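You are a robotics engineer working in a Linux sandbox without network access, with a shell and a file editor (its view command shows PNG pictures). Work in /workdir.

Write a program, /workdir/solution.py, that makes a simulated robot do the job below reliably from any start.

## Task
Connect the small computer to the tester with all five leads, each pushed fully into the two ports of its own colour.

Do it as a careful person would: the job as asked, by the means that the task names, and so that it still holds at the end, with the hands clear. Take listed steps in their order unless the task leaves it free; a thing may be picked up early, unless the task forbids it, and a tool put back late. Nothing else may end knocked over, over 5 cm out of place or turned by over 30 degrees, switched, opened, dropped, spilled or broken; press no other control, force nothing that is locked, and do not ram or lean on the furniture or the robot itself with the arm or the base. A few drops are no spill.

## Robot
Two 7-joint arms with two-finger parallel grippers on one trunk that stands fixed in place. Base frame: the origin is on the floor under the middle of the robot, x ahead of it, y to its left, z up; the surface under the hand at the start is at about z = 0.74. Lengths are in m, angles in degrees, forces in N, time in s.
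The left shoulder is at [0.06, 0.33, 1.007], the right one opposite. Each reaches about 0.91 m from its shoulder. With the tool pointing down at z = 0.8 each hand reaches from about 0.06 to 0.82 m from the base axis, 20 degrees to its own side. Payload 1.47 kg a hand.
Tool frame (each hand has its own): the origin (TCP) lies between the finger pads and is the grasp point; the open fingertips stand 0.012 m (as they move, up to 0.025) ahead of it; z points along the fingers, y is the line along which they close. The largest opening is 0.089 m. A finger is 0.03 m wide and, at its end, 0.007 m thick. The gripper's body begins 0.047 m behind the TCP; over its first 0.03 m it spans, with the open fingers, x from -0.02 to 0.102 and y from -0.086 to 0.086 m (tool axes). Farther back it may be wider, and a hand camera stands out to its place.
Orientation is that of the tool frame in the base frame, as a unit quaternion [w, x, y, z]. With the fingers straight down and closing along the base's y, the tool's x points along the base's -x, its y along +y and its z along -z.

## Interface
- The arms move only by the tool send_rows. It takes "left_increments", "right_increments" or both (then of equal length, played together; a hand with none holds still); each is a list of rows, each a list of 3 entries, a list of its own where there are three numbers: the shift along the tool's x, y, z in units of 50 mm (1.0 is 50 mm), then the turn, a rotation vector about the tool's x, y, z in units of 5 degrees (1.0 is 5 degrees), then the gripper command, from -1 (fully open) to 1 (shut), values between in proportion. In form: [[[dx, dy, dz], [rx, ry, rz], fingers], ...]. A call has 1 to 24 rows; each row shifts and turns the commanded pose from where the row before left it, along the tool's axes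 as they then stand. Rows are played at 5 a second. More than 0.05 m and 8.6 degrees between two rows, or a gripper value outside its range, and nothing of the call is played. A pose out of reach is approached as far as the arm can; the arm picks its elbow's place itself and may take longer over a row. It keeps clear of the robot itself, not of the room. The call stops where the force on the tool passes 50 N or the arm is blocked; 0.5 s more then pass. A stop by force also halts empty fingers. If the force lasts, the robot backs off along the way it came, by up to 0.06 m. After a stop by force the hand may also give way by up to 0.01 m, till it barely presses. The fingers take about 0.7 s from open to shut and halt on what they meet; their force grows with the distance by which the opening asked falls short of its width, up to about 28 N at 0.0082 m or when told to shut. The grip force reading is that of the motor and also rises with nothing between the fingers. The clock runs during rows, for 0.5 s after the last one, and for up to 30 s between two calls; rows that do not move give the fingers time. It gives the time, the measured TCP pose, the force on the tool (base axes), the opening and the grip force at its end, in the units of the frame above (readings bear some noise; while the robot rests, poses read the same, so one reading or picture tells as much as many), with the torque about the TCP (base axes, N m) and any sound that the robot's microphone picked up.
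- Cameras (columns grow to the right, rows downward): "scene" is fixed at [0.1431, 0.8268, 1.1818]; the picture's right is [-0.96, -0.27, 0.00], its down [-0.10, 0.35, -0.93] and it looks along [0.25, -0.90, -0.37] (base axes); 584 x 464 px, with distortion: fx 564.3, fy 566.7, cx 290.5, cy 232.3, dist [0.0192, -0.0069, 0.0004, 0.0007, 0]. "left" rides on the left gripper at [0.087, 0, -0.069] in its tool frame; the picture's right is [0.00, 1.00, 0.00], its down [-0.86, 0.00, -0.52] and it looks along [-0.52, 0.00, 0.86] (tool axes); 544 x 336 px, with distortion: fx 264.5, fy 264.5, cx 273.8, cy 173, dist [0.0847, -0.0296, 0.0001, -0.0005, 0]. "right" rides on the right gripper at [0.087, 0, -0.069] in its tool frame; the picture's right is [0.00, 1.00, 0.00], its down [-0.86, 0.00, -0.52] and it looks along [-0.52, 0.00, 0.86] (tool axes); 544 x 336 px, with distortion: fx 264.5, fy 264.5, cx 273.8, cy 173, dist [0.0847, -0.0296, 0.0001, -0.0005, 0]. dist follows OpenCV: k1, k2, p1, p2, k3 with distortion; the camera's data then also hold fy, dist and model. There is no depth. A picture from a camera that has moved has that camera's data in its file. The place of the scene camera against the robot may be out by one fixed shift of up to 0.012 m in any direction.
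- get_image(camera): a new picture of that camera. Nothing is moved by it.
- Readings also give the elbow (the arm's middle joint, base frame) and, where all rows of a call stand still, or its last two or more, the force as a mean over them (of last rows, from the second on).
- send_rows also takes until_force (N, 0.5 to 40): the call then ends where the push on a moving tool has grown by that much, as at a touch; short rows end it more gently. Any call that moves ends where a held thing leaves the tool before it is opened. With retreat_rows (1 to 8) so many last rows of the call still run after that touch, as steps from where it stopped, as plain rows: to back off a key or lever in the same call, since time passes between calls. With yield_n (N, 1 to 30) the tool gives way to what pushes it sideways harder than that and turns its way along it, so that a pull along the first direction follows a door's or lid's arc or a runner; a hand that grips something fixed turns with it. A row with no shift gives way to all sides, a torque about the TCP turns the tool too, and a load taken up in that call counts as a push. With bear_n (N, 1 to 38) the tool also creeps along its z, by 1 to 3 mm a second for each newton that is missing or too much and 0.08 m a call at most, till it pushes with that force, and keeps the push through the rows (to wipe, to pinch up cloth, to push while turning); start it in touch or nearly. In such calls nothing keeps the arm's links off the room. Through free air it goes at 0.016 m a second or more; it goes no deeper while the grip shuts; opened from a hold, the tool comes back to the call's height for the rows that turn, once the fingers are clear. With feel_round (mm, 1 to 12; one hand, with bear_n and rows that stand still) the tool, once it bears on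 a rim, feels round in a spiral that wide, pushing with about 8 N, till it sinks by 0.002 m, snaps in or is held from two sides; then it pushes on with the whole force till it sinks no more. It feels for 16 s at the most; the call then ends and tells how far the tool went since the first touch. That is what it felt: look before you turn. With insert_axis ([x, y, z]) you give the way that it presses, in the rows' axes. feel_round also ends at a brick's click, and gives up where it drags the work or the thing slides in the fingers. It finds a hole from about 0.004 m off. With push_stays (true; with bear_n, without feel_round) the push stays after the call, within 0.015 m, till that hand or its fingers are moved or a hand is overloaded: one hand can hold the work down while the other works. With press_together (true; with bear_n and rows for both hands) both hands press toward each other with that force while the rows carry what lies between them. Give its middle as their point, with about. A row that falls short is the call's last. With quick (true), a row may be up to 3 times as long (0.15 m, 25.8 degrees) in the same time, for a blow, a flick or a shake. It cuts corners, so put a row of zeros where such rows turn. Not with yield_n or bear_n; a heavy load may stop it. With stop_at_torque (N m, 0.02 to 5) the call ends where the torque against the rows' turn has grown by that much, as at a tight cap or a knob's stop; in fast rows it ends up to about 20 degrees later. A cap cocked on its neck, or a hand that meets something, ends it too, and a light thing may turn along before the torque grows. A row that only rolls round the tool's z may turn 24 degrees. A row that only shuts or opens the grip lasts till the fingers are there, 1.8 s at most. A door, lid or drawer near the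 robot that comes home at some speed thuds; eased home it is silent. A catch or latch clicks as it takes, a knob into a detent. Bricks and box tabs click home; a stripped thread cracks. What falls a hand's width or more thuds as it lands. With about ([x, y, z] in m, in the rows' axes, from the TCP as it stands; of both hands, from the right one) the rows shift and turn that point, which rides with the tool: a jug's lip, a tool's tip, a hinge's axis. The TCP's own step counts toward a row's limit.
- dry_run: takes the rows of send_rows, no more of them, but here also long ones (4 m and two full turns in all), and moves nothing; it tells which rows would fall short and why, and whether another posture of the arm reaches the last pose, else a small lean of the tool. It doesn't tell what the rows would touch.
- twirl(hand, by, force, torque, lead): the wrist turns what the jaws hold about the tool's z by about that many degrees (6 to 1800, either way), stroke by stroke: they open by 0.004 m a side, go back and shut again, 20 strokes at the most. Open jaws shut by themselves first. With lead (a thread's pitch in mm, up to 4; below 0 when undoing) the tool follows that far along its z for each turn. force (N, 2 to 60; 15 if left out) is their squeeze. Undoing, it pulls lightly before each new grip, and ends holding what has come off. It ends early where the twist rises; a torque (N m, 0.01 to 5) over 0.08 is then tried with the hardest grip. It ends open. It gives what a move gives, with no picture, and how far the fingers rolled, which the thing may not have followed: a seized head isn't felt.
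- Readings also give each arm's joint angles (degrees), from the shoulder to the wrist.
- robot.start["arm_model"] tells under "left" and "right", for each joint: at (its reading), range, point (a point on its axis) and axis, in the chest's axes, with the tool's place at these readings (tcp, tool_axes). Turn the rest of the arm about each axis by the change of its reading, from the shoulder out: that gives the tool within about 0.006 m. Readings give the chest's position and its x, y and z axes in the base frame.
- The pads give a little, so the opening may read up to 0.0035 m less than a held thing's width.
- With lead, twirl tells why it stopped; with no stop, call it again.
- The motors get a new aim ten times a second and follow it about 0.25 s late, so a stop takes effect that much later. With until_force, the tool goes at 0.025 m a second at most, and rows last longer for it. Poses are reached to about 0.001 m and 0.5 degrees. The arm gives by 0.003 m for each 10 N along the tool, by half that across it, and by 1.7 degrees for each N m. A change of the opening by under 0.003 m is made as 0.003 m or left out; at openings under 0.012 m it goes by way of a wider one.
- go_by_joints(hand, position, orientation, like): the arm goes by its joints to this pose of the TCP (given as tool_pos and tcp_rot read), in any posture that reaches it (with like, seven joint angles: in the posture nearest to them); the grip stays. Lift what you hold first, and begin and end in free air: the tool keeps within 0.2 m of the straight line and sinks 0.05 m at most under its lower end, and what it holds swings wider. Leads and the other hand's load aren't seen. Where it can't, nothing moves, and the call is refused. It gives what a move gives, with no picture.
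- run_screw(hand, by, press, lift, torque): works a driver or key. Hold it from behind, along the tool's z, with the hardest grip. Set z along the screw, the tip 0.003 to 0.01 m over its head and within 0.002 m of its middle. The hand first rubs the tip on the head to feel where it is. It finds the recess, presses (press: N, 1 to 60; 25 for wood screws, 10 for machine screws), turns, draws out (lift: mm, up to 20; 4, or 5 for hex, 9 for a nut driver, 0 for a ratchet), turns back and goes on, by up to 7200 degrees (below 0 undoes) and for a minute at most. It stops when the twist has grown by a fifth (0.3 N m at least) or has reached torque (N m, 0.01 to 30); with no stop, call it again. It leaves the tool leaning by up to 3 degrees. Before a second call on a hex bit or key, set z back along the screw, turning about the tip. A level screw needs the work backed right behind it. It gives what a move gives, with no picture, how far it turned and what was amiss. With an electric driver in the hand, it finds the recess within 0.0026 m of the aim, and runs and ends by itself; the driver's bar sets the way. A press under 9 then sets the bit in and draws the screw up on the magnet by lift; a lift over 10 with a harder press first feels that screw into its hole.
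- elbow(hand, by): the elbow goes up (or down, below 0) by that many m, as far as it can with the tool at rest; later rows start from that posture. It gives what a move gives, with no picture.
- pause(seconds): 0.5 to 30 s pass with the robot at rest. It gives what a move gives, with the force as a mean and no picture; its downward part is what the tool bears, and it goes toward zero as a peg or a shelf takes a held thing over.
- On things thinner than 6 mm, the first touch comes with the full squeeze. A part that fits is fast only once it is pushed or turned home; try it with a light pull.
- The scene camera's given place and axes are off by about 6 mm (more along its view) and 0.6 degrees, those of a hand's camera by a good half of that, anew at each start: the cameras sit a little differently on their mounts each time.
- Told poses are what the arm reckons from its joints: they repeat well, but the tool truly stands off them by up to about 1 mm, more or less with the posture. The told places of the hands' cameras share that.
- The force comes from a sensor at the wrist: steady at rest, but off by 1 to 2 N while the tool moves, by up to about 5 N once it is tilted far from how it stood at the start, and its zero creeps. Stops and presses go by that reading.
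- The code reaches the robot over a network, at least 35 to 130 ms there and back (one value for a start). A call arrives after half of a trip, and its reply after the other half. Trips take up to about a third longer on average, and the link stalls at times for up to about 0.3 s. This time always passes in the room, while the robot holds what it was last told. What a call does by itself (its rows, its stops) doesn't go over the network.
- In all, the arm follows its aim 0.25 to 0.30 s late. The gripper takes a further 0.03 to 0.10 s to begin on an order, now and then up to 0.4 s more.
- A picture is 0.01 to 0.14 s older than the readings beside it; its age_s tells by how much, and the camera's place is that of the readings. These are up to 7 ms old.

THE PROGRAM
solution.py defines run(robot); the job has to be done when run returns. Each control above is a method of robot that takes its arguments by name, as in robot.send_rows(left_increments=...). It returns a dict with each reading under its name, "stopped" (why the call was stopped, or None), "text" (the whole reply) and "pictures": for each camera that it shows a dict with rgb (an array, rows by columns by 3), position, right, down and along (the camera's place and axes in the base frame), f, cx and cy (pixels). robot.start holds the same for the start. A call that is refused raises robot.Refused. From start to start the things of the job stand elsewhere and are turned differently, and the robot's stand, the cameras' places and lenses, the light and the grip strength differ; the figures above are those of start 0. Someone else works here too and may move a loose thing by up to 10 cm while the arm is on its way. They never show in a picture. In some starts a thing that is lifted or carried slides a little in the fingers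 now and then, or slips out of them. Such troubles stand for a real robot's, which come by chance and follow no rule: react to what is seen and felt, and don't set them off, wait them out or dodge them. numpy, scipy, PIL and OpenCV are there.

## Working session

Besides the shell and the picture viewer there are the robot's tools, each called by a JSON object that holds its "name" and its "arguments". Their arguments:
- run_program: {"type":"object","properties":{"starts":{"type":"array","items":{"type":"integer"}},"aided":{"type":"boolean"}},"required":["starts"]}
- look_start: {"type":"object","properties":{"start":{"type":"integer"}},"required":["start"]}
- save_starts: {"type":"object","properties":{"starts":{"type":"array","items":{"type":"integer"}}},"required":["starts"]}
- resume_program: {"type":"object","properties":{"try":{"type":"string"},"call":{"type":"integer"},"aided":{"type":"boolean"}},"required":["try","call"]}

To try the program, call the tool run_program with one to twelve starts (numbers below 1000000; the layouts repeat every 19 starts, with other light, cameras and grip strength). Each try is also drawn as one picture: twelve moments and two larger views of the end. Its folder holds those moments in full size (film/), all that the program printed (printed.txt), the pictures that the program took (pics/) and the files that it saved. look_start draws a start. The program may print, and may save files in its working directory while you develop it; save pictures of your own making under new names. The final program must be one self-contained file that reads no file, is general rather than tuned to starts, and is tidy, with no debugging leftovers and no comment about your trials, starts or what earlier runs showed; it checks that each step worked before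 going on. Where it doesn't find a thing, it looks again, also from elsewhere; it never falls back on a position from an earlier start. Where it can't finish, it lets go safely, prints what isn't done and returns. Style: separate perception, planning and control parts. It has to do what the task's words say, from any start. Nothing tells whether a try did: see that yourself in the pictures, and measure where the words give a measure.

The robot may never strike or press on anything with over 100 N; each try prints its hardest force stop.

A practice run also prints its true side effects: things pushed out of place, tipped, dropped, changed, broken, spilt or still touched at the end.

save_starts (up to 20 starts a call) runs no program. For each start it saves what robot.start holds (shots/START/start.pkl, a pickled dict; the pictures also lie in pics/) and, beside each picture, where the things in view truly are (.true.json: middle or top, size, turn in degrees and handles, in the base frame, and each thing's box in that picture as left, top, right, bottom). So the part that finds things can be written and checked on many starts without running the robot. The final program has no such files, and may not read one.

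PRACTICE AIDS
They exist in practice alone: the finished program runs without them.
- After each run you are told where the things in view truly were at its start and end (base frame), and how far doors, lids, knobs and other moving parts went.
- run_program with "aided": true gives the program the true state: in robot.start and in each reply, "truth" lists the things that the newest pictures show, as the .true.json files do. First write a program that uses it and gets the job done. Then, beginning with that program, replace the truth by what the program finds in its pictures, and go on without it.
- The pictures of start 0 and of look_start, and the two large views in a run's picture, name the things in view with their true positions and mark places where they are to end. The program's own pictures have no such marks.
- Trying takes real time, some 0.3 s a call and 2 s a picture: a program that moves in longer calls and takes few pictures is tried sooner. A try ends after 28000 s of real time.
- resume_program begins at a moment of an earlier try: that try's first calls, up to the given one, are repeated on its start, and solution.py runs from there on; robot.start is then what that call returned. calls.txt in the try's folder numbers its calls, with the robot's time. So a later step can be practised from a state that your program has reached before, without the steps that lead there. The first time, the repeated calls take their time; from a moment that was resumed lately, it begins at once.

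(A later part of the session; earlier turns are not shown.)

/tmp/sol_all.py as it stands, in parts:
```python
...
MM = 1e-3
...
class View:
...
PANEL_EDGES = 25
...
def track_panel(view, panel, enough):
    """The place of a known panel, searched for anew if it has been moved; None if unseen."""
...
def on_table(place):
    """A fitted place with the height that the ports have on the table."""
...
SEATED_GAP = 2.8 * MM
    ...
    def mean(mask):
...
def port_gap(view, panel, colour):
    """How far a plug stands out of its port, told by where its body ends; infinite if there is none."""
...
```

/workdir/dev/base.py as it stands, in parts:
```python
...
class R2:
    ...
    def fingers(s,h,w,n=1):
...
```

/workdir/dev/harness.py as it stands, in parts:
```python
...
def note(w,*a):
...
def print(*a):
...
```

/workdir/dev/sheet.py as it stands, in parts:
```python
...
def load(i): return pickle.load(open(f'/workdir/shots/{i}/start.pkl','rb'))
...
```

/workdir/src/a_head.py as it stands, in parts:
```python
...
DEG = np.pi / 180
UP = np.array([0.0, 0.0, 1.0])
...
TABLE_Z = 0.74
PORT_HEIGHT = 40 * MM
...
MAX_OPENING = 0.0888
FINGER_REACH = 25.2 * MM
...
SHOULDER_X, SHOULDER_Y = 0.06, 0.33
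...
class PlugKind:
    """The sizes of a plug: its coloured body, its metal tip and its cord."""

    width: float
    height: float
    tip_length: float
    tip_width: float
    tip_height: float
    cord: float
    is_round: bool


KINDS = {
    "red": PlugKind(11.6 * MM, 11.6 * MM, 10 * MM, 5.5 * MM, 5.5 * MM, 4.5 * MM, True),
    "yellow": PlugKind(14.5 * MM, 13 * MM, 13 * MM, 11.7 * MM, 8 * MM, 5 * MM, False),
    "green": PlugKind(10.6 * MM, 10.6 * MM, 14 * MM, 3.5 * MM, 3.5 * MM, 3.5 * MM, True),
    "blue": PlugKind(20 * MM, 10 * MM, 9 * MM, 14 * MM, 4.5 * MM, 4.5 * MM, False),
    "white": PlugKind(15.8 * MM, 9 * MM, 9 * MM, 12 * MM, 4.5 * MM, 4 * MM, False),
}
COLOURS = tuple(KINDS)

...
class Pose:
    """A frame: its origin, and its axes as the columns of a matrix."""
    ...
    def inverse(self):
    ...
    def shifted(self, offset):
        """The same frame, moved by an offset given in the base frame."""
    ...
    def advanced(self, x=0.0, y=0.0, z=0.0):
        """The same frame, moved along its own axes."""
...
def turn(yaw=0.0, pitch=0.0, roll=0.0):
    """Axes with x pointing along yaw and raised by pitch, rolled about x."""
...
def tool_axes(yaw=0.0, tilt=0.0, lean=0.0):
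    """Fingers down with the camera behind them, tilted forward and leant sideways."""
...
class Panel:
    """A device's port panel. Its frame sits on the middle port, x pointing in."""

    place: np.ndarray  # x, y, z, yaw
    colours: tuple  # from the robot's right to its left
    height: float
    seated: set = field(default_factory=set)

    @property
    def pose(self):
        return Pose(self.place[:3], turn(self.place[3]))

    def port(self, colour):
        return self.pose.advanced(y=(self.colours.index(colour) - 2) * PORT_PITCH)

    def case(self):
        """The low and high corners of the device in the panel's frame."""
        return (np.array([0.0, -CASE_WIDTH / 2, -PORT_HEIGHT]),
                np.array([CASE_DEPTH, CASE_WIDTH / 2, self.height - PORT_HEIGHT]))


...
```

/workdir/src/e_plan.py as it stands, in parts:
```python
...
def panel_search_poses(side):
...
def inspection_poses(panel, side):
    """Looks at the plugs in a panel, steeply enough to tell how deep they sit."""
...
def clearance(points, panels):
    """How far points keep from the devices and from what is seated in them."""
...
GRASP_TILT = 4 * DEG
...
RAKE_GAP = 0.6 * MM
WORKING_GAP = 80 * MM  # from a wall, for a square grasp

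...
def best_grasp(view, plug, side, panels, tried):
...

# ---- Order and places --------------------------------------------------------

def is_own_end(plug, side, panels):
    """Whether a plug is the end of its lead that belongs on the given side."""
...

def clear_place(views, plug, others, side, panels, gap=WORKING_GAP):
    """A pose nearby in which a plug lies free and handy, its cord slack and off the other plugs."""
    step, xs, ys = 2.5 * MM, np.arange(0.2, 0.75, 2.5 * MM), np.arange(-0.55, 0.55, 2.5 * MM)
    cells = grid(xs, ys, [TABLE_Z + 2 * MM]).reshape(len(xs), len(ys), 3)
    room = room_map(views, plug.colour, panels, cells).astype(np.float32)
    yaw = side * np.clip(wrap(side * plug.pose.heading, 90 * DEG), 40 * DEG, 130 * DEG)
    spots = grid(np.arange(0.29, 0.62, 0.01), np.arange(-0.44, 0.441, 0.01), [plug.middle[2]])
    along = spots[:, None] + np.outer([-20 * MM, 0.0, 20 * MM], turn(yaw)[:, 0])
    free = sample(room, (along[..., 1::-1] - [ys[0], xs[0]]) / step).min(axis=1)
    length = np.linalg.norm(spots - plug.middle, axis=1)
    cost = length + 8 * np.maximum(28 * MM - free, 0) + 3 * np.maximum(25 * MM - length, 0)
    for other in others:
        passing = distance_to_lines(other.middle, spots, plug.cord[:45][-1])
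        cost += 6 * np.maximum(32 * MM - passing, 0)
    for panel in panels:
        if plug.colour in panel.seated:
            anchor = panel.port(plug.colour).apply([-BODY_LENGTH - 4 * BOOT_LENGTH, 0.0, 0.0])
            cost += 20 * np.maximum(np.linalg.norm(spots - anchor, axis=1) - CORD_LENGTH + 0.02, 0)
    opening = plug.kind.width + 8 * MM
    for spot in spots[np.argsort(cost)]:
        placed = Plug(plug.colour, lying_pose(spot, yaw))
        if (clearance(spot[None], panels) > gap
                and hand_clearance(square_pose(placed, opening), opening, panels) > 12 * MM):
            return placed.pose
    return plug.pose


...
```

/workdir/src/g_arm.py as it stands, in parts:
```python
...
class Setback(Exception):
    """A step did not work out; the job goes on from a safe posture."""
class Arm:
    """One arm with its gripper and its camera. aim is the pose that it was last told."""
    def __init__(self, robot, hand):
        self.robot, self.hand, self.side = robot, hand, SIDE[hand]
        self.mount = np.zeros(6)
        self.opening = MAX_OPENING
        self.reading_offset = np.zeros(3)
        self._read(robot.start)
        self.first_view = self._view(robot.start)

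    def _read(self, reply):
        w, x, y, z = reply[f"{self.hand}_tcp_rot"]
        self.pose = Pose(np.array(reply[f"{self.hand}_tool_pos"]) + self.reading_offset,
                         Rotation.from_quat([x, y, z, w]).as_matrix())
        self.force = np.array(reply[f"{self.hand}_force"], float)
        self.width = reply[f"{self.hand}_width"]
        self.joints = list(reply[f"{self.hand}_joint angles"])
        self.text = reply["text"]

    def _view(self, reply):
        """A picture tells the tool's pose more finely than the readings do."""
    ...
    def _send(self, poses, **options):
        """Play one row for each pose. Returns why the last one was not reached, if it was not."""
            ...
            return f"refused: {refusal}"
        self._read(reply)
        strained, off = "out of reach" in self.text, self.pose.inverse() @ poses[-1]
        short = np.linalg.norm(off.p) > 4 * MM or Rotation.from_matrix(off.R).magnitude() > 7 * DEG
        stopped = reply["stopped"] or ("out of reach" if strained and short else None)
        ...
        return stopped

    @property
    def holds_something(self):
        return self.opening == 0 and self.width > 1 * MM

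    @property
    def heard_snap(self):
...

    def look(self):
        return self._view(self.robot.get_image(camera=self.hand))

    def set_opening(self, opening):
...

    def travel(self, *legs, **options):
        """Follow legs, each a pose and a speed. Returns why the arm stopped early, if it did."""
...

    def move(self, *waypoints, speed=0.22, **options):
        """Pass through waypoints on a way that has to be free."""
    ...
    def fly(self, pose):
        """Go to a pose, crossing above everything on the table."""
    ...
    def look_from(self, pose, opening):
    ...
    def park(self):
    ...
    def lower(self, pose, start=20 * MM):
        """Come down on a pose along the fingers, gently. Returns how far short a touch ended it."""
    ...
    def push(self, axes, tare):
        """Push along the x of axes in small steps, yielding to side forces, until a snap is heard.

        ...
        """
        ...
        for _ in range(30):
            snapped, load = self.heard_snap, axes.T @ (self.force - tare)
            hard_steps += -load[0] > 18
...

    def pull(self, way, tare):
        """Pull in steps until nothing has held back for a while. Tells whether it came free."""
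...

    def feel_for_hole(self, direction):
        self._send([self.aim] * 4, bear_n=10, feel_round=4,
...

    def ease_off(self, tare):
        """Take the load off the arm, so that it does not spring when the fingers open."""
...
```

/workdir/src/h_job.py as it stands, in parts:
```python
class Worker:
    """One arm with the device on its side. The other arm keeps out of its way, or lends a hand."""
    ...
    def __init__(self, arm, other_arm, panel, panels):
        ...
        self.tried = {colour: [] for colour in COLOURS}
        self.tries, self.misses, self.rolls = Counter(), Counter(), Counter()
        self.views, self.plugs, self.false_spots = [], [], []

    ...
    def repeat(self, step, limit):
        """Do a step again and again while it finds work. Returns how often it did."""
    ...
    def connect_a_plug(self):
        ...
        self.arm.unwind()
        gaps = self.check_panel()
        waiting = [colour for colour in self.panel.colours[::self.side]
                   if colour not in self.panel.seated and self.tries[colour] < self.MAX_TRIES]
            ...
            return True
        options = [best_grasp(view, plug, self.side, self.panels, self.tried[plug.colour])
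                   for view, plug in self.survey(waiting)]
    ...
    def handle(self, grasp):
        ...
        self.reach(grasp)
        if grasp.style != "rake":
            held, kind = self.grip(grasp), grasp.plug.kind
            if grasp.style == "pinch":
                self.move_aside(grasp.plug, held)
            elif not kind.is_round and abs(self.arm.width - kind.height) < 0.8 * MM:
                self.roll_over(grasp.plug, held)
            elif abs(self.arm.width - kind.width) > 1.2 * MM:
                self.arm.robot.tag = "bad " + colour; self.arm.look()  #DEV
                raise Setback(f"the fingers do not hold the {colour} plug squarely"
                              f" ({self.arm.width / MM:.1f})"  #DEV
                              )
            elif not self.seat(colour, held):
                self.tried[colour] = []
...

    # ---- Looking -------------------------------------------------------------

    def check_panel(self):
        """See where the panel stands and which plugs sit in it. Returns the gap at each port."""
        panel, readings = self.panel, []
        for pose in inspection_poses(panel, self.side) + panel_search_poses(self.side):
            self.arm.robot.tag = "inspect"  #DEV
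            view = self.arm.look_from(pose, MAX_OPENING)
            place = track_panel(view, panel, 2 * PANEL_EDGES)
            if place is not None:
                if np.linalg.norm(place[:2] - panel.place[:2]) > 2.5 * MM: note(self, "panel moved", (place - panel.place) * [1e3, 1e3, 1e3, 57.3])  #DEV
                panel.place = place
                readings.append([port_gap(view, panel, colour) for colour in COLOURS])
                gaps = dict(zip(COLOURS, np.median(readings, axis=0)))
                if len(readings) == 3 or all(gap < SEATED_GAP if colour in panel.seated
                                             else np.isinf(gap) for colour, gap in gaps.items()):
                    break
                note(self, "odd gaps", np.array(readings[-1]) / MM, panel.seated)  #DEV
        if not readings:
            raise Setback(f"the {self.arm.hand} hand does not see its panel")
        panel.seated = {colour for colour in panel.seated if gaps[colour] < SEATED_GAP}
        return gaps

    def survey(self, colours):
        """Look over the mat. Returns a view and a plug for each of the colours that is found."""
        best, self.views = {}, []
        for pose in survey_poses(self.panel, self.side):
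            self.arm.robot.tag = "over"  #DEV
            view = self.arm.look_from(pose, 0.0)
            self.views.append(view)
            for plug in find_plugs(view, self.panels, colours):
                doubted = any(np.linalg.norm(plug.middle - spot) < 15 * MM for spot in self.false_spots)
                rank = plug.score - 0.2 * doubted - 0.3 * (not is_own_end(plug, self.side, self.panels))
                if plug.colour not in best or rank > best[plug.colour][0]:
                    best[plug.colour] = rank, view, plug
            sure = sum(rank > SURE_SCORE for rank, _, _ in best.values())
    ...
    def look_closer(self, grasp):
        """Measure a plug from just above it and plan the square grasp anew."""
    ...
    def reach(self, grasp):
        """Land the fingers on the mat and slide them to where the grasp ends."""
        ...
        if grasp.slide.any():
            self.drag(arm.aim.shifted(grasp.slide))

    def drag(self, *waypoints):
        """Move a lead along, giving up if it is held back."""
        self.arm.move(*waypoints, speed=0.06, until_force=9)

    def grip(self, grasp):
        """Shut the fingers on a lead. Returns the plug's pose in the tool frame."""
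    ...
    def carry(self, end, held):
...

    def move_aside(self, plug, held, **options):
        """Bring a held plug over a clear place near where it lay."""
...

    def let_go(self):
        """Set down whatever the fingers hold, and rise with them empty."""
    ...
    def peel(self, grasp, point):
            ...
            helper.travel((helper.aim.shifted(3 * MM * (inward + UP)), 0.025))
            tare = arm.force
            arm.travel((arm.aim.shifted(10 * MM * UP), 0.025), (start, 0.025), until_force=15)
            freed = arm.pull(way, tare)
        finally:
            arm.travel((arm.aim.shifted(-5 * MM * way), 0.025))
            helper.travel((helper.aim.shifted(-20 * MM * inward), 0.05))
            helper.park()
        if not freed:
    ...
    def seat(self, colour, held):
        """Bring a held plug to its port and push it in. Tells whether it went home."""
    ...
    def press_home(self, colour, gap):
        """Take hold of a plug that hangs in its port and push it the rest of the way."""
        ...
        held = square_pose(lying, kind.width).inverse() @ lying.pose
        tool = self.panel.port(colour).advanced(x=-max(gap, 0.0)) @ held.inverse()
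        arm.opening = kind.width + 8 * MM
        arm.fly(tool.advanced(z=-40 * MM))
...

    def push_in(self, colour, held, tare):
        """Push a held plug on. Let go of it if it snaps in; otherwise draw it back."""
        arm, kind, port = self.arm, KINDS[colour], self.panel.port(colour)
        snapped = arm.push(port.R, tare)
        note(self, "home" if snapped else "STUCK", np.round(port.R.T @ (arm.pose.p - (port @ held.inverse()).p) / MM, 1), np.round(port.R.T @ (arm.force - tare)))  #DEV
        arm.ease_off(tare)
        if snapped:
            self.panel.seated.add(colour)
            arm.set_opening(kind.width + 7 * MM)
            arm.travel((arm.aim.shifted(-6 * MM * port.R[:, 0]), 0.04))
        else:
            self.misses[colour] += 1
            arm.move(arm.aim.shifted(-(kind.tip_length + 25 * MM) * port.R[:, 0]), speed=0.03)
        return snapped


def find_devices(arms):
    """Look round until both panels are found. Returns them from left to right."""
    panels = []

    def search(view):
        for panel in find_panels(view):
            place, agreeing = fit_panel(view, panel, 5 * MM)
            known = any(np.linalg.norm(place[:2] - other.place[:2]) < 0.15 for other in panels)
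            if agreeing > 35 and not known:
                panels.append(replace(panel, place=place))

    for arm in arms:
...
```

View /workdir/dev/out/m.png

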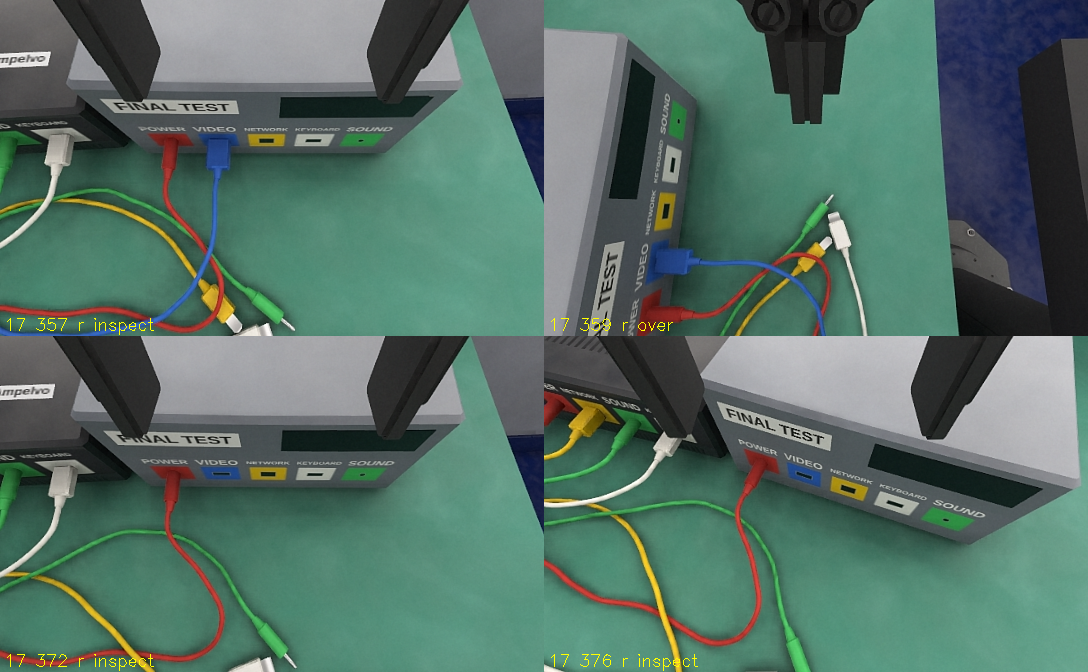

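```bash
cd /workdir/dev; python - <<'E'
from lib import *
from collections import defaultdict
W=defaultdict(list)
for d in sorted(glob.glob('../runs/017_*')):
    C=pickle.load(open(d+'/calls.pkl','rb')); cur=None
    for line in open(d+'/notes.txt'):
        w=line.split()
        if len(w)>4 and w[0].isdigit():
            if w[3] in('DO','PRESS'): cur=(w[4],int(w[0]),w[3])
            if w[3] in('home','STUCK') and cur[2]=='DO':
                h={'l':'left','r':'right'}[w[2]]
                cs=[c for c in C if cur[1]<c[0]<=int(w[0]) and h+'_increments' in c[2] and c[2][h+'_increments'][0][2]==1]
                F=max(-c[3][h+'_force'][0] for c in cs)
                W[cur[0],w[3]].append((cs[0][3][h+'_width']/MM,cs[-1][3][h+'_width']/MM,F,*[float(x) for x in line.split('[')[1].split(']')[0].split()]))
for k in sorted(W):
    a=np.array(W[k]); print(k,len(a),'w0',a[:,0].min().round(1),a[:,0].max().round(1),'w1',a[:,1].min().round(1),a[:,1].max().round(1),'F',np.percentile(a[:,2],[0,50,100]).round(),'xyz min',a[:,3:].min(0),'max',a[:,3:].max(0))
E
```

```text
('blue', 'home') 23 w0 19.9 20.3 w1 19.9 20.1 F [12. 15. 19.] xyz min [-1.3 -0.4 -0.7] max [2.  1.5 0.9]
('green', 'STUCK') 5 w0 10.4 10.4 w1 0.0 10.4 F [20. 21. 23.] xyz min [-9.6 -3.8 -2. ] max [11.4  0.2  8.3]
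('green', 'home') 19 w0 10.4 10.9 w1 10.4 10.9 F [13. 15. 16.] xyz min [-0.3 -0.4 -0.7] max [1.4 0.5 1. ]
('red', 'home') 22 w0 11.5 11.7 w1 11.5 11.7 F [11. 16. 17.] xyz min [-0.6 -0.2 -0.3] max [2.6 0.9 1.5]
('white', 'home') 21 w0 15.8 16.1 w1 15.8 16.1 F [14. 15. 16.] xyz min [-2.5 -0.8 -0.5] max [0.8 0.5 1. ]
('yellow', 'STUCK') 3 w0 14.3 15.6 w1 14.3 15.2 F [22. 22. 23.] xyz min [-8.5 -0.4  0.8] max [-5.   0.2  3.7]
('yellow', 'home') 14 w0 14.3 14.9 w1 14.3 14.5 F [13. 15. 16.] xyz min [-1.7 -0.7 -1.4] max [0.2 0.7 0.9]
```

```bash
cd /workdir; cp -r src dev/src_017; python - <<'E'
import re
def sub(p,old,new):
    s=open(p).read(); assert s.count(old)==1,(p,old,s.count(old)); open(p,'w').write(s.replace(old,new))
def between(p,a,b,new):
    s=open(p).read(); i=s.index(a); j=s.index(b,i); open(p,'w').write(s[:i]+new+s[j:])

sub('src/a_head.py','''    cord: float
    is_round: bool

''','''    cord: float
    is_round: bool

    @property
    def diagonal(self):
        return self.width if self.is_round else np.hypot(self.width, self.height)

    def fits(self, gripped_width):
        """Whether the fingers lie flat on the body's two sides, as they must for plugging in."""
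        return -0.5 * MM < gripped_width - self.width < (1.2 if self.is_round else 0.6) * MM

''')

# ---- arm
sub('src/g_arm.py','''        self.reading_offset = np.zeros(3)
''','''        self.reading_offset = np.zeros(3)
        self.heard_pop = False
''')
sub('src/g_arm.py','''        self.text = reply["text"]
''','''        self.text = reply["text"]
        self.heard_pop |= self.heard("pop")
''')
between('src/g_arm.py','''    @property
    def heard_snap''','    def look(self)','''    def heard(self, sound):
        return any(line.startswith("heard") and sound in line for line in self.text.splitlines())

''')
sub('src/g_arm.py','self.heard_snap, axes','self.heard("snap"), axes')
sub('src/g_arm.py','''    def travel(self, *legs''','''    def settle(self):
        """Stand still for a moment and take new readings."""
        self._send([self.aim])

    def travel(self, *legs''')
sub('src/g_arm.py','''    def feel_for_hole''','''    def holds_fast(self, inward, tare):
        """Try a held plug with a light pull. The hand goes back to it if it does not give."""
        start = self.aim
        self.travel((start.shifted(-5 * MM * inward), 0.01))
        fast = (self.force - tare) @ inward > 5
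        if fast:
            self.travel((start, 0.02))
        return fast

    def feel_for_hole''')

# ---- plan
sub('src/e_plan.py','''# ---- Order and places ---''','''def axis_rise(kind, gripped_width):
    """How much higher the axis of a rolled plug lay above the mat than that of a flat one."""
    standing = np.interp(gripped_width, [kind.height, kind.diagonal], [kind.width, kind.diagonal])
    return (standing - kind.height) / 2


def meeting_pose(panels, colour, side):
    """The tool pose in which a hand holds a plug up for the other hand."""
    x, y, _ = np.mean([panel.port(colour).p for panel in panels], axis=0)
    point = np.array([np.clip(x - 0.08, 0.42, 0.5), np.clip(y, -0.1, 0.1), TABLE_Z + 0.15])
    inward = np.arctan2(SHOULDER_Y - side * point[1], point[0] - SHOULDER_X)
    return Pose(point, tool_axes(-0.7 * side * inward, MEETING_TILT))


def tip_pose(plug_pose, roll):
    """Fingers round a plug's metal tip from ahead, rolled about the plug's axis."""
    return plug_pose @ Pose(np.array([FINGER_REACH + 1.5 * MM, 0.0, 0.0]),
                            turn(roll=roll) @ tool_axes(0.0, -90 * DEG))


def roll_needed(kind, tip_width):
    """How far to roll a plug onto its broad side, given its tip's width between the fingers."""
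    if tip_width < kind.tip_height + 0.8 * MM:
        return 90 * DEG
    return 0.0 if abs(tip_width - kind.tip_width) < 0.5 * MM else 45 * DEG


# ---- Order and places ---''')
sub('src/e_plan.py','''WORKING_GAP = 80 * MM''','''MEETING_TILT = 70 * DEG
WORKING_GAP = 80 * MM''')
sub('src/e_plan.py','def clear_place(views, plug, others, side, panels, gap=WORKING_GAP):','def clear_place(views, plug, others, side, panels):')
sub('src/e_plan.py','clearance(spot[None], panels) > gap','clearance(spot[None], panels) > WORKING_GAP')

# ---- job
p='src/h_job.py'
sub(p,'''        self.tries, self.misses, self.rolls = Counter(), Counter(), Counter()
''','''        self.tries, self.misses = Counter(), Counter()
''')
between(p,'''        gaps = self.check_panel()
        waiting''','        options = [best','''        hanging = self.check_panel()
        waiting = [colour for colour in self.panel.colours[::self.side]
                   if colour not in self.panel.seated and self.tries[colour] < self.MAX_TRIES]
        if not waiting:
            return False
        for colour in waiting:
            if colour in hanging:
                self.tries[colour] += 2
                self.press_home(colour, hanging[colour])
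                return True
''')
between(p,'''        if grasp.style != "rake":
            held, kind''','    # ---- Looking','''        if grasp.style == "pinch":
            self.move_aside(grasp.plug, self.grip(grasp))
        elif grasp.style == "square":
            held = self.grip(grasp)
            if not self.seat(colour, self.square_up(colour, held)):
                self.tried[colour] = []
                self.move_aside(grasp.plug, held)
        self.let_go()

''')
between(p,'    def check_panel','    def survey','''    def check_panel(self):
        """See where the panel stands and that its plugs are still in.

        After a plug was heard to pop out, their depths are measured as well.
        Returns how far each plug that only hangs in its port stands out of it.
        """
        if self.arm.heard_pop or self.other_arm.heard_pop:
            self.arm.heard_pop = self.other_arm.heard_pop = False
            for panel in self.panels:
                panel.doubted |= panel.seated
        panel, readings = self.panel, []
        limits = {colour: SEATED_GAP if colour in panel.doubted else np.inf
                  for colour in panel.seated | panel.doubted}
        for pose in inspection_poses(panel, self.side) + panel_search_poses(self.side):
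            self.arm.robot.tag = "inspect"  #DEV
            view = self.arm.look_from(pose, MAX_OPENING)
            place = track_panel(view, panel, 2 * PANEL_EDGES)
            if place is not None:
                if np.linalg.norm(place[:2] - panel.place[:2]) > 2.5 * MM: note(self, "panel moved", (place - panel.place) * [1e3, 1e3, 1e3, 57.3])  #DEV
                panel.place = place
                readings.append([port_gap(view, panel, colour) for colour in COLOURS])
                gaps = dict(zip(COLOURS, np.median(readings, axis=0)))
                out = {colour for colour, limit in limits.items() if gaps[colour] >= limit}
                if not out or len(readings) == 3:
                    break
                note(self, "odd gaps", np.array(readings[-1]) / MM, panel.seated)  #DEV
        if not readings:
            raise Setback(f"the {self.arm.hand} hand does not see its panel")
        panel.seated = set(limits) - out
        panel.doubted = {colour for colour in out if np.isfinite(gaps[colour])}
        return {colour: gaps[colour] for colour in panel.doubted}

''')
sub('src/a_head.py','''    seated: set = field(default_factory=set)
''','''    seated: set = field(default_factory=set)
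    doubted: set = field(default_factory=set)  # plugs that may have been drawn part way out
''')
sub(p,'''            self.drag(arm.aim.shifted(grasp.slide))

    def drag(self, *waypoints):
        """Move a lead along, giving up if it is held back."""
        self.arm.move(*waypoints, speed=0.06, until_force=9)
''','''            self.drag(arm.aim.shifted(grasp.slide), force=8)

    def drag(self, *waypoints, force=5):
        """Move a lead along, giving up if it is held back."""
        self.arm.move(*waypoints, speed=0.06, until_force=force)
''')
between(p,'    def move_aside','    def let_go','''    def move_aside(self, plug, held):
        """Bring a held plug over a clear place near where it lay."""
        others = [other for other in self.plugs if other.colour != plug.colour]
        place = clear_place(self.views, plug, others, self.side, self.panels)
        note(self, "aside", np.round((place.p - plug.pose.p)[:2] / MM))  #DEV
        self.carry((place @ held.inverse()).shifted(UP * (PORT_HEIGHT + 5 * MM)), held)

    def square_up(self, colour, held):
        """See to it that a plug lies flat between the fingers. Returns its pose in them."""
        kind, width = KINDS[colour], self.arm.width
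        if kind.fits(width) and (kind.is_round or self.misses[colour] % 2 == 0):
            return held
        note(self, "ROLLED", colour, f"{width / MM:.1f}")  #DEV
        self.arm.robot.tag = "bad " + colour; self.arm.look()  #DEV
        if not kind.is_round and kind.height - MM < width < kind.diagonal + MM:
            if not kind.fits(width):
                held = held.advanced(z=axis_rise(kind, width))
            self.turn_in_hand(colour, held)
            if kind.fits(self.arm.width):
                return held
        raise Setback(f"the fingers do not hold the {colour} plug squarely")

    def turn_in_hand(self, colour, held):
        """Hold a plug up, and let the other hand roll it by its tip while the fingers are open.

        A twisted cord would roll it back at once if this were done on the mat.
        """
        arm, helper, kind = self.arm, self.other_arm, KINDS[colour]
        meeting, wide = meeting_pose(self.panels, colour, self.side), kind.diagonal + 5 * MM
        upright = Pose(meeting.p - 20 * MM * UP, tool_axes(meeting.heading, GRASP_TILT))
        self.carry(upright, held)
        self.drag(meeting, force=8)
        plug, quarter = arm.pose @ held, helper.side * 90 * DEG
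        note(self, "meeting", arm.joints, arm.force)  #DEV
        try:
            helper.opening = wide
            helper.fly(tip_pose(plug, quarter).advanced(z=-40 * MM))
            self.arm.robot.tag = "tip"; helper.look()  #DEV
            if helper.lower(tip_pose(plug, quarter)) > 3 * MM:
                raise Setback(f"the other hand does not get at the {colour} plug")
            for roll in (quarter, 0.0):
                helper.set_opening(wide)
                helper.move(tip_pose(plug, roll))
                before = helper.pose
                helper.set_opening(0.0)
                across = before.R[:, 1]
                plug = plug.shifted(2.5 * across * ((helper.pose.p - before.p) @ across))
                note(self, "felt", f"{helper.width / MM:.1f}", (helper.pose.p - before.p) @ before.R / MM, helper.force @ before.R, helper.joints)  #DEV
            for _ in range(3):
                helper.move(tip_pose(plug, 0.0))
                helper.set_opening(0.0)
                if not helper.holds_something:
                    raise Setback(f"the other hand missed the {colour} plug")
                arm.set_opening(wide)
                helper.settle()
                roll = helper.side * roll_needed(kind, helper.width)
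                helper.move(*(tip_pose(plug, share * roll) for share in np.linspace(0, 1, 13)))
                arm.set_opening(0.0)
                tipw = helper.width  #DEV
                helper.set_opening(wide)
                arm.settle()
                note(self, "turned", f"{roll / DEG:.0f} tip {tipw / MM:.1f} -> {arm.width / MM:.1f}")  #DEV
                self.arm.robot.tag = "turned"; arm.look()  #DEV
                if kind.fits(arm.width):
                    break
        finally:
            arm.set_opening(0.0)
            helper.set_opening(wide)
            helper.travel((helper.aim.advanced(z=-50 * MM), 0.08))
            helper.park()
            arm.travel((upright, 0.06))

''')
between(p,'    def push_in','def find_devices','''    def push_in(self, colour, held, tare):
        """Push a held plug on. Let go of it once it is home; otherwise draw it back."""
        arm, kind, port = self.arm, KINDS[colour], self.panel.port(colour)
        inward = port.R[:, 0]
        for attempt in range(3):
            snapped = arm.push(port.R, tare)
            note(self, "home" if snapped else "STUCK", np.round(port.R.T @ (arm.pose.p - (port @ held.inverse()).p) / MM, 1), np.round(port.R.T @ (arm.force - tare)))  #DEV
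            arm.ease_off(tare)
            missing = (port.p - (arm.pose @ held).p) @ inward
            if snapped or attempt == 2 or not 2.5 * MM < missing < kind.tip_length - 3 * MM:
                break
            arm.set_opening(kind.width + 4 * MM)  # lets a wedged plug line up with its port
            arm.set_opening(0.0)
        home = snapped or arm.holds_fast(inward, tare)
        self.panel.doubted.discard(colour)
        if home:
            if not snapped: note(self, "HOLDS")  #DEV
            self.panel.seated.add(colour)
            arm.set_opening(kind.width + 7 * MM)
            arm.travel((arm.aim.shifted(-6 * MM * inward), 0.04))
        else:
            self.misses[colour] += 1
            self.drag(arm.aim.shifted(-(kind.tip_length + 25 * MM) * inward), force=12)
        return home


''')
sub(p,'''        tool = self.panel.port(colour).advanced(x=-max(gap, 0.0)) @ held.inverse()
''','''        tool = self.panel.port(colour).advanced(x=-min(gap, 6 * MM)) @ held.inverse()
''')
sub(p,'''        tare = arm.force
        arm.set_opening(0.0)
        self.push_in(colour, held, tare)
''','''        tare = arm.force
        arm.set_opening(0.0)
        if not arm.holds_something:
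            self.panel.doubted.discard(colour)
            raise Setback(f"the {colour} port is empty")
        self.push_in(colour, held, tare)
''')
E
cat > dev/x5.py <<'E'
def run(robot):
    left, right = Arm(robot, "left"), Arm(robot, "right")
    panels = find_devices([left, right])
    ws = [Worker(left, right, panels[0], panels), Worker(right, left, panels[1], panels)]
    k=int(round(panels[0].place[0]*1000)); i=k%2; w=ws[i]; w.repeat(w.calibrate,1); panels[1-i].place=on_table(panels[1-i].place)
    robot.log.append(dict(tag="state", panels=[(p.place.copy(), p.colours, p.height) for p in panels], mounts=[left.mount, right.mount]))
    opts=[best_grasp(v,p,w.side,panels,[]) for v,p in w.survey(['yellow','white','blue'])]
    g=min([g for g in opts if g and g.style=='square' and is_own_end(g.plug,w.side,panels)],key=lambda g:g.cost+25*(g.plug.colour!='yellow'))
    g=w.look_closer(g); colour=g.plug.colour; note(w,colour); w.reach(g); held=w.grip(g)
    global roll_needed
    real=roll_needed; first=[45*DEG if (k//2)%2 else 90*DEG]
    roll_needed=lambda kind,wd: first.pop() if first else real(kind,wd)
    w.turn_in_hand(colour,held)
    w.seat(colour,held); w.let_go()
E
dev/build.sh dev/x5.py
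```

```text
(no output)
```

{"name": "run_program", "arguments": {"starts": [2,11,12,15]}}

```text
start 2: the program ran to its end; ended at 144 s after 83 calls; force stops 0; side effects: none; picture: runs/020_start2/film.png
truly, at the start (base frame, m): white keyboard lead middle [0.248, -0.119, 0.742]; white keyboard plug middle [0.236, 0.141, 0.745], turned 3.0 degrees; white keyboard plug middle [0.26, -0.378, 0.745], turned -177.0 degrees; blue video lead middle [0.321, -0.107, 0.742]; blue video plug middle [0.322, 0.141, 0.745], turned 0.0 degrees; blue video plug middle [0.321, -0.354, 0.745], turned 180.0 degrees; red power lead middle [0.41, 0.011, 0.744]; red power plug middle [0.385, 0.264, 0.746], turned 10.0 degrees; red power plug middle [0.411, -0.236, 0.746], turned -164.0 degrees; yellow network lead middle [0.411, -0.068, 0.743]; yellow network plug middle [0.41, 0.179, 0.748], turned -3.0 degrees; yellow network plug middle [0.393, -0.314, 0.747], turned 171.0 degrees; green sound lead middle [0.433, -0.082, 0.742]; green sound plug middle [0.443, 0.18, 0.745], turned -2.0 degrees; green sound plug middle [0.425, -0.344, 0.745], turned 178.0 degrees; tester middle [0.575, -0.203, 0.8], turned -92.0 degrees
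truly, at the end (base frame, m): white keyboard lead middle [0.248, -0.119, 0.742]; white keyboard plug middle [0.236, 0.141, 0.745], turned 3.0 degrees; white keyboard plug middle [0.26, -0.378, 0.745], turned -177.0 degrees; blue video lead middle [0.321, -0.107, 0.742]; blue video plug middle [0.322, 0.141, 0.745], turned 0.0 degrees; blue video plug middle [0.321, -0.354, 0.745], turned 180.0 degrees; red power lead middle [0.423, 0.01, 0.744]; red power plug middle [0.385, 0.264, 0.746], turned 11.0 degrees; red power plug middle [0.414, -0.244, 0.746], turned 176.0 degrees; yellow network lead middle [0.413, -0.05, 0.759]; yellow network plug middle [0.404, 0.177, 0.75], turned 5.0 degrees; yellow network plug middle [0.477, -0.199, 0.78], turned 88.0 degrees; green sound lead middle [0.433, -0.082, 0.742]; green sound plug middle [0.443, 0.18, 0.745], turned -2.0 degrees; green sound plug middle [0.425, -0.344, 0.745], turned 178.0 degrees; tester middle [0.575, -0.203, 0.8], turned -92.0 degrees
-1 setbacks;   78  138 r home [ 0.8  0.  -0.6] [-9.  0. -0.]

start 11: the program ran to its end; ended at 133 s after 79 calls; force stops 0; side effects: none; picture: runs/020_start11/film.png
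truly, at the start (base frame, m): white keyboard lead middle [0.269, -0.126, 0.742]; white keyboard plug middle [0.241, 0.131, 0.745], turned 14.0 degrees; blue video lead middle [0.321, -0.126, 0.742]; blue video plug middle [0.328, 0.12, 0.745], turned 1.0 degrees; blue video plug middle [0.317, -0.374, 0.745], turned 178.0 degrees; red power lead middle [0.328, 0.041, 0.744]; red power plug middle [0.25, 0.284, 0.746], turned 13.0 degrees; red power plug middle [0.365, -0.21, 0.746], turned 178.0 degrees; yellow network lead middle [0.403, -0.008, 0.743]; yellow network plug middle [0.402, 0.242, 0.747], turned 0.0 degrees; yellow network plug middle [0.405, -0.257, 0.747], turned -180.0 degrees; green sound lead middle [0.445, -0.01, 0.742]; green sound plug middle [0.447, 0.252, 0.745], turned 0.0 degrees; green sound plug middle [0.445, -0.272, 0.745], turned 180.0 degrees; tester middle [0.573, -0.219, 0.8], turned -88.0 degrees; small computer middle [0.566, 0.07, 0.779], turned -88.0 degrees
truly, at the end (base frame, m): white keyboard lead middle [0.269, -0.126, 0.742]; white keyboard plug middle [0.241, 0.131, 0.745], turned 14.0 degrees; blue video lead middle [0.321, -0.126, 0.742]; blue video plug middle [0.328, 0.12, 0.745], turned 1.0 degrees; blue video plug middle [0.317, -0.374, 0.745], turned 178.0 degrees; red power lead middle [0.328, 0.041, 0.744]; red power plug middle [0.25, 0.284, 0.746], turned 13.0 degrees; red power plug middle [0.365, -0.21, 0.746], turned 177.0 degrees; yellow network lead middle [0.396, -0.024, 0.755]; yellow network plug middle [0.468, 0.067, 0.78], turned 92.0 degrees; yellow network plug middle [0.373, -0.242, 0.747], turned 160.0 degrees; green sound lead middle [0.445, -0.01, 0.742]; green sound plug middle [0.447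, 0.252, 0.745], turned 0.0 degrees; green sound plug middle [0.445, -0.272, 0.745], turned 180.0 degrees; small computer middle [0.566, 0.07, 0.779], turned -88.0 degrees; tester middle [0.573, -0.219, 0.8], turned -88.0 degrees
-1 setbacks;   74  126 l home [-0.6 -0.2  0.7] [-11.   0.   0.]

start 12: the program ran to its end; ended at 125 s after 70 calls; force stops 0; side effects: none; picture: runs/020_start12/film.png
truly, at the start (base frame, m): white keyboard lead middle [0.392, -0.246, 0.743]; white keyboard plug middle [0.314, 0.002, 0.745], turned 18.0 degrees; white keyboard plug middle [0.456, -0.497, 0.745], turned -167.0 degrees; blue video lead middle [0.354, -0.104, 0.742]; blue video plug middle [0.371, 0.143, 0.745], turned -3.0 degrees; blue video plug middle [0.339, -0.352, 0.745], turned 176.0 degrees; red power lead middle [0.459, -0.181, 0.742]; red power plug middle [0.464, 0.078, 0.746], turned -1.0 degrees; red power plug middle [0.455, -0.441, 0.746], turned 179.0 degrees; yellow network lead middle [0.538, -0.051, 0.743]; yellow network plug middle [0.58, 0.195, 0.747], turned -8.0 degrees; yellow network plug middle [0.509, -0.297, 0.747], turned 179.0 degrees; green sound lead middle [0.53, -0.226, 0.742]; green sound plug middle [0.542, 0.025, 0.745], turned -20.0 degrees; green sound plug middle [0.524, -0.485, 0.745], turned 177.0 degrees; tester middle [0.668, -0.331, 0.8], turned -95.0 degrees
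truly, at the end (base frame, m): white keyboard lead middle [0.392, -0.246, 0.743]; white keyboard plug middle [0.314, 0.002, 0.745], turned 18.0 degrees; white keyboard plug middle [0.456, -0.497, 0.745], turned -167.0 degrees; blue video lead middle [0.354, -0.104, 0.742]; blue video plug middle [0.371, 0.143, 0.745], turned -3.0 degrees; blue video plug middle [0.339, -0.352, 0.745], turned 176.0 degrees; red power lead middle [0.459, -0.181, 0.742]; red power plug middle [0.464, 0.078, 0.746], turned -1.0 degrees; red power plug middle [0.455, -0.441, 0.746], turned 179.0 degrees; yellow network lead middle [0.489, -0.137, 0.752]; yellow network plug middle [0.529, 0.103, 0.747], turned 160.0 degrees; yellow network plug middle [0.57, -0.323, 0.78], turned 85.0 degrees; green sound lead middle [0.529, -0.226, 0.742]; green sound plug middle [0.539, 0.028, 0.745], turned -18.0 degrees; green sound plug middle [0.524, -0.485, 0.745], turned 177.0 degrees; tester middle [0.668, -0.331, 0.8], turned -95.0 degrees
-1 setbacks;   65  118 r home [-0.9  0.1  1.2] [-10.  -0.   0.]

start 15: the program ran to its end; ended at 135 s after 82 calls; force stops 0; side effects: none; picture: runs/020_start15/film.png
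truly, at the start (base frame, m): white keyboard lead middle [0.469, -0.131, 0.743]; white keyboard plug middle [0.486, 0.127, 0.745], turned -10.0 degrees; white keyboard plug middle [0.46, -0.391, 0.745], turned 178.0 degrees; blue video lead middle [0.534, 0.018, 0.742]; blue video plug middle [0.56, 0.265, 0.745], turned -6.0 degrees; blue video plug middle [0.51, -0.228, 0.745], turned 175.0 degrees; red power lead middle [0.513, 0.005, 0.743]; red power plug middle [0.448, 0.255, 0.746], turned 11.0 degrees; red power plug middle [0.569, -0.246, 0.746], turned 180.0 degrees; yellow network lead middle [0.613, -0.157, 0.744]; yellow network plug middle [0.559, 0.084, 0.747], turned 21.0 degrees; yellow network plug middle [0.629, -0.405, 0.747], turned -178.0 degrees; green sound lead middle [0.607, 0.04, 0.742]; green sound plug middle [0.603, 0.301, 0.745], turned 1.0 degrees; green sound plug middle [0.615, -0.221, 0.745], turned -176.0 degrees; tester middle [0.767, -0.227, 0.8], turned -92.0 degrees
truly, at the end (base frame, m): white keyboard lead middle [0.469, -0.131, 0.743]; white keyboard plug middle [0.486, 0.127, 0.745], turned -10.0 degrees; white keyboard plug middle [0.46, -0.391, 0.745], turned 178.0 degrees; blue video lead middle [0.534, 0.018, 0.742]; blue video plug middle [0.56, 0.265, 0.745], turned -6.0 degrees; blue video plug middle [0.51, -0.228, 0.745], turned 175.0 degrees; red power lead middle [0.513, 0.005, 0.743]; red power plug middle [0.448, 0.255, 0.746], turned 11.0 degrees; red power plug middle [0.569, -0.246, 0.746], turned -179.0 degrees; yellow network lead middle [0.584, -0.13, 0.751]; yellow network plug middle [0.667, 0.058, 0.78], turned 92.0 degrees; yellow network plug middle [0.603, -0.374, 0.747], turned 8.0 degrees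; green sound lead middle [0.606, 0.04, 0.742]; green sound plug middle [0.603, 0.301, 0.745], turned 1.0 degrees; green sound plug middle [0.612, -0.221, 0.745], turned -172.0 degrees; small computer middle [0.764, 0.062, 0.779], turned -88.0 degrees
-1 setbacks;   77  129 l home [0.7 0.1 0.7] [-12.   2.   0.]
```

```bash
cd /workdir/dev; for s in 2 11 12 15; do grep -E "meeting|felt|turned|STUCK|!" ../runs/020_start$s/notes.txt | sed -E 's/ +/ /g; s/([0-9]{2,3})\.[0-9],/\1,/g' | cut -c1-125; done; python v1.py 020 2 2:tip 2:turned:0
```

```text
 24 52 r meeting [77, -9.6, -35, 159, -154, 44, -18.1] [-2.9 1.9 -1. ]
 29 60 r felt 8.1 [ 0.04 -0.08 -0.04] [-0.2 -1.59 0.07] [45, 24, -13, 91, 25, 78, -40.0]
 32 67 r felt 14.3 [ 0.04 -0.45 -0.09] [-0.22 -1.65 1.11] [36, 24, -2.6, 92, 22, 77, -127.6]
 39 76 r turned 45 tip 14.3 -> 19.7
 48 89 r turned 45 tip 14.0 -> 13.2
 58 104 r turned 90 tip 8.1 -> 14.3
 20 46 l meeting [58, 7.7, -4.4, 140, -150, 40, -16.0] [-0.2 0.1 -0.3]
 25 54 l felt 7.9 [ 0.05 -0.42 -0.25] [ 0.02 -1.97 -0.55] [63, 14, -46, 111, 29, 77, -50.6]
 28 60 l felt 11.6 [0.04 0.03 0.24] [0.33 0.36 0.15] [57, 12, -39, 111, 28, 76, -139.6]
 34 68 l turned -45 tip 11.6 -> 19.5
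 43 79 l turned -45 tip 13.9 -> 13.2
 53 93 l turned -90 tip 7.9 -> 14.5
 20 42 r meeting [114, -40, -90, 154, -160, 53, -49.9] [-0.3 0.3 0.5]
 25 51 r felt 8.1 [-0.12 -0.27 -0.01] [-0.44 -0.36 0.17] [30, 51, 7.2, 48, 14, 94, -35.0]
 28 57 r felt 11.5 [ 0.01 -0.32 0. ] [ 0.48 -0.5 0.65] [23, 53, 22, 48, 2.4, 94, -120.3]
 36 69 r turned 90 tip 12.0 -> 13.2
 46 85 r turned 90 tip 8.1 -> 14.3
 22 44 l meeting [33, 16, 14, 128, -152, 38, -21.1] [0.1 0.4 0.2]
 27 53 l felt 8.0 [ 0.04 -0.21 -0.13] [ 0.13 -1.11 -0.6 ] [54, 33, -48, 88, 38, 90, -60.6]
 30 59 l felt 11.5 [ 0.09 -0.46 0.26] [ 0.41 -0.08 0.4 ] [44, 29, -34, 89, 31, 86, -146.1]
 38 71 l turned -90 tip 11.5 -> 13.1
 46 81 l turned -0 tip 12.0 -> 13.1
 55 94 l turned -90 tip 8.0 -> 14.4
```

View /workdir/dev/out/m.png

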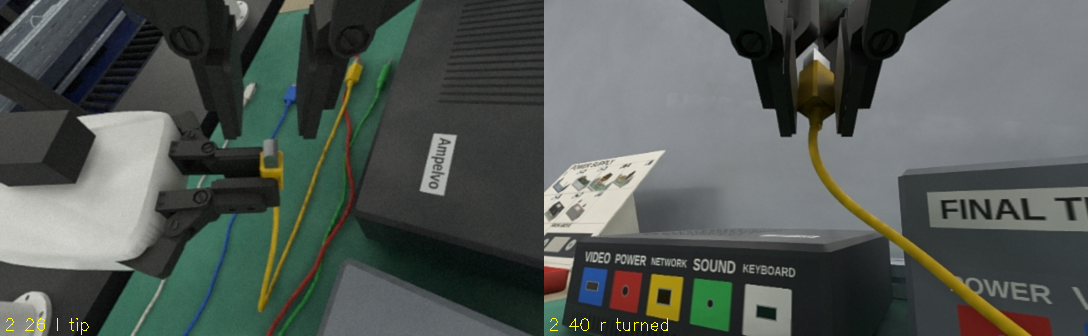

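```bash
cd /workdir; python - <<'E'
def sub(p,old,new):
    s=open(p).read(); assert s.count(old)==1,(p,old,s.count(old)); open(p,'w').write(s.replace(old,new))
sub('src/e_plan.py','FINGER_REACH + 1.5 * MM, 0.0, 0.0','FINGER_REACH + 3 * MM, 0.0, 0.0')
sub('src/e_plan.py','''def roll_needed(kind, tip_width):
    """How far to roll a plug onto its broad side, given its tip's width between the fingers."""
    if tip_width < kind.tip_height + 0.8 * MM:
        return 90 * DEG
    return 0.0 if abs(tip_width - kind.tip_width) < 0.5 * MM else 45 * DEG
''','''def roll_needed(kind, body_width, tip_width):
    """How far to roll a plug to lay it flat, given the widths felt at its body and its tip."""
    if body_width < kind.height + 0.6 * MM or tip_width < kind.tip_height + 0.8 * MM:
        return 90 * DEG
    return 0.0 if abs(tip_width - kind.tip_width) < 0.35 * MM else 45 * DEG
''')
sub('src/h_job.py','''                arm.set_opening(wide)
                helper.settle()
                roll = helper.side * roll_needed(kind, helper.width)''','''                body_width = arm.width
                arm.set_opening(wide)
                helper.settle()
                roll = helper.side * roll_needed(kind, body_width, helper.width)''')
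sub('src/h_job.py','''            for _ in range(3):
                helper.move(tip_pose''','''            for _ in range(4):
                helper.move(tip_pose''')
E
cd dev; grep -E "^ *(6[34][0-9]) " ../runs/017_start17/notes.txt | cut -c1-110; grep -E "^ *(630|636) " ../runs/017_start4/notes.txt | cut -c1-110; python v1.py 017 3 17:640 17:642 17:646 4:626 4:628 0:308
```

```text
 632 1022 r ROLL yellow
 632 1022 r aside [ 0. 31.]
 649 1049 r survey 5 []
 649 1049 ! no way is seen to take these plugs: blue
 630  933 r survey 2 ['y1.1NO']
 630  933 ! no way is seen to take these plugs: yellow
 636  943 r survey 2 ['y1.1NO']
 636  943 ! no way is seen to take these plugs: yellow
```

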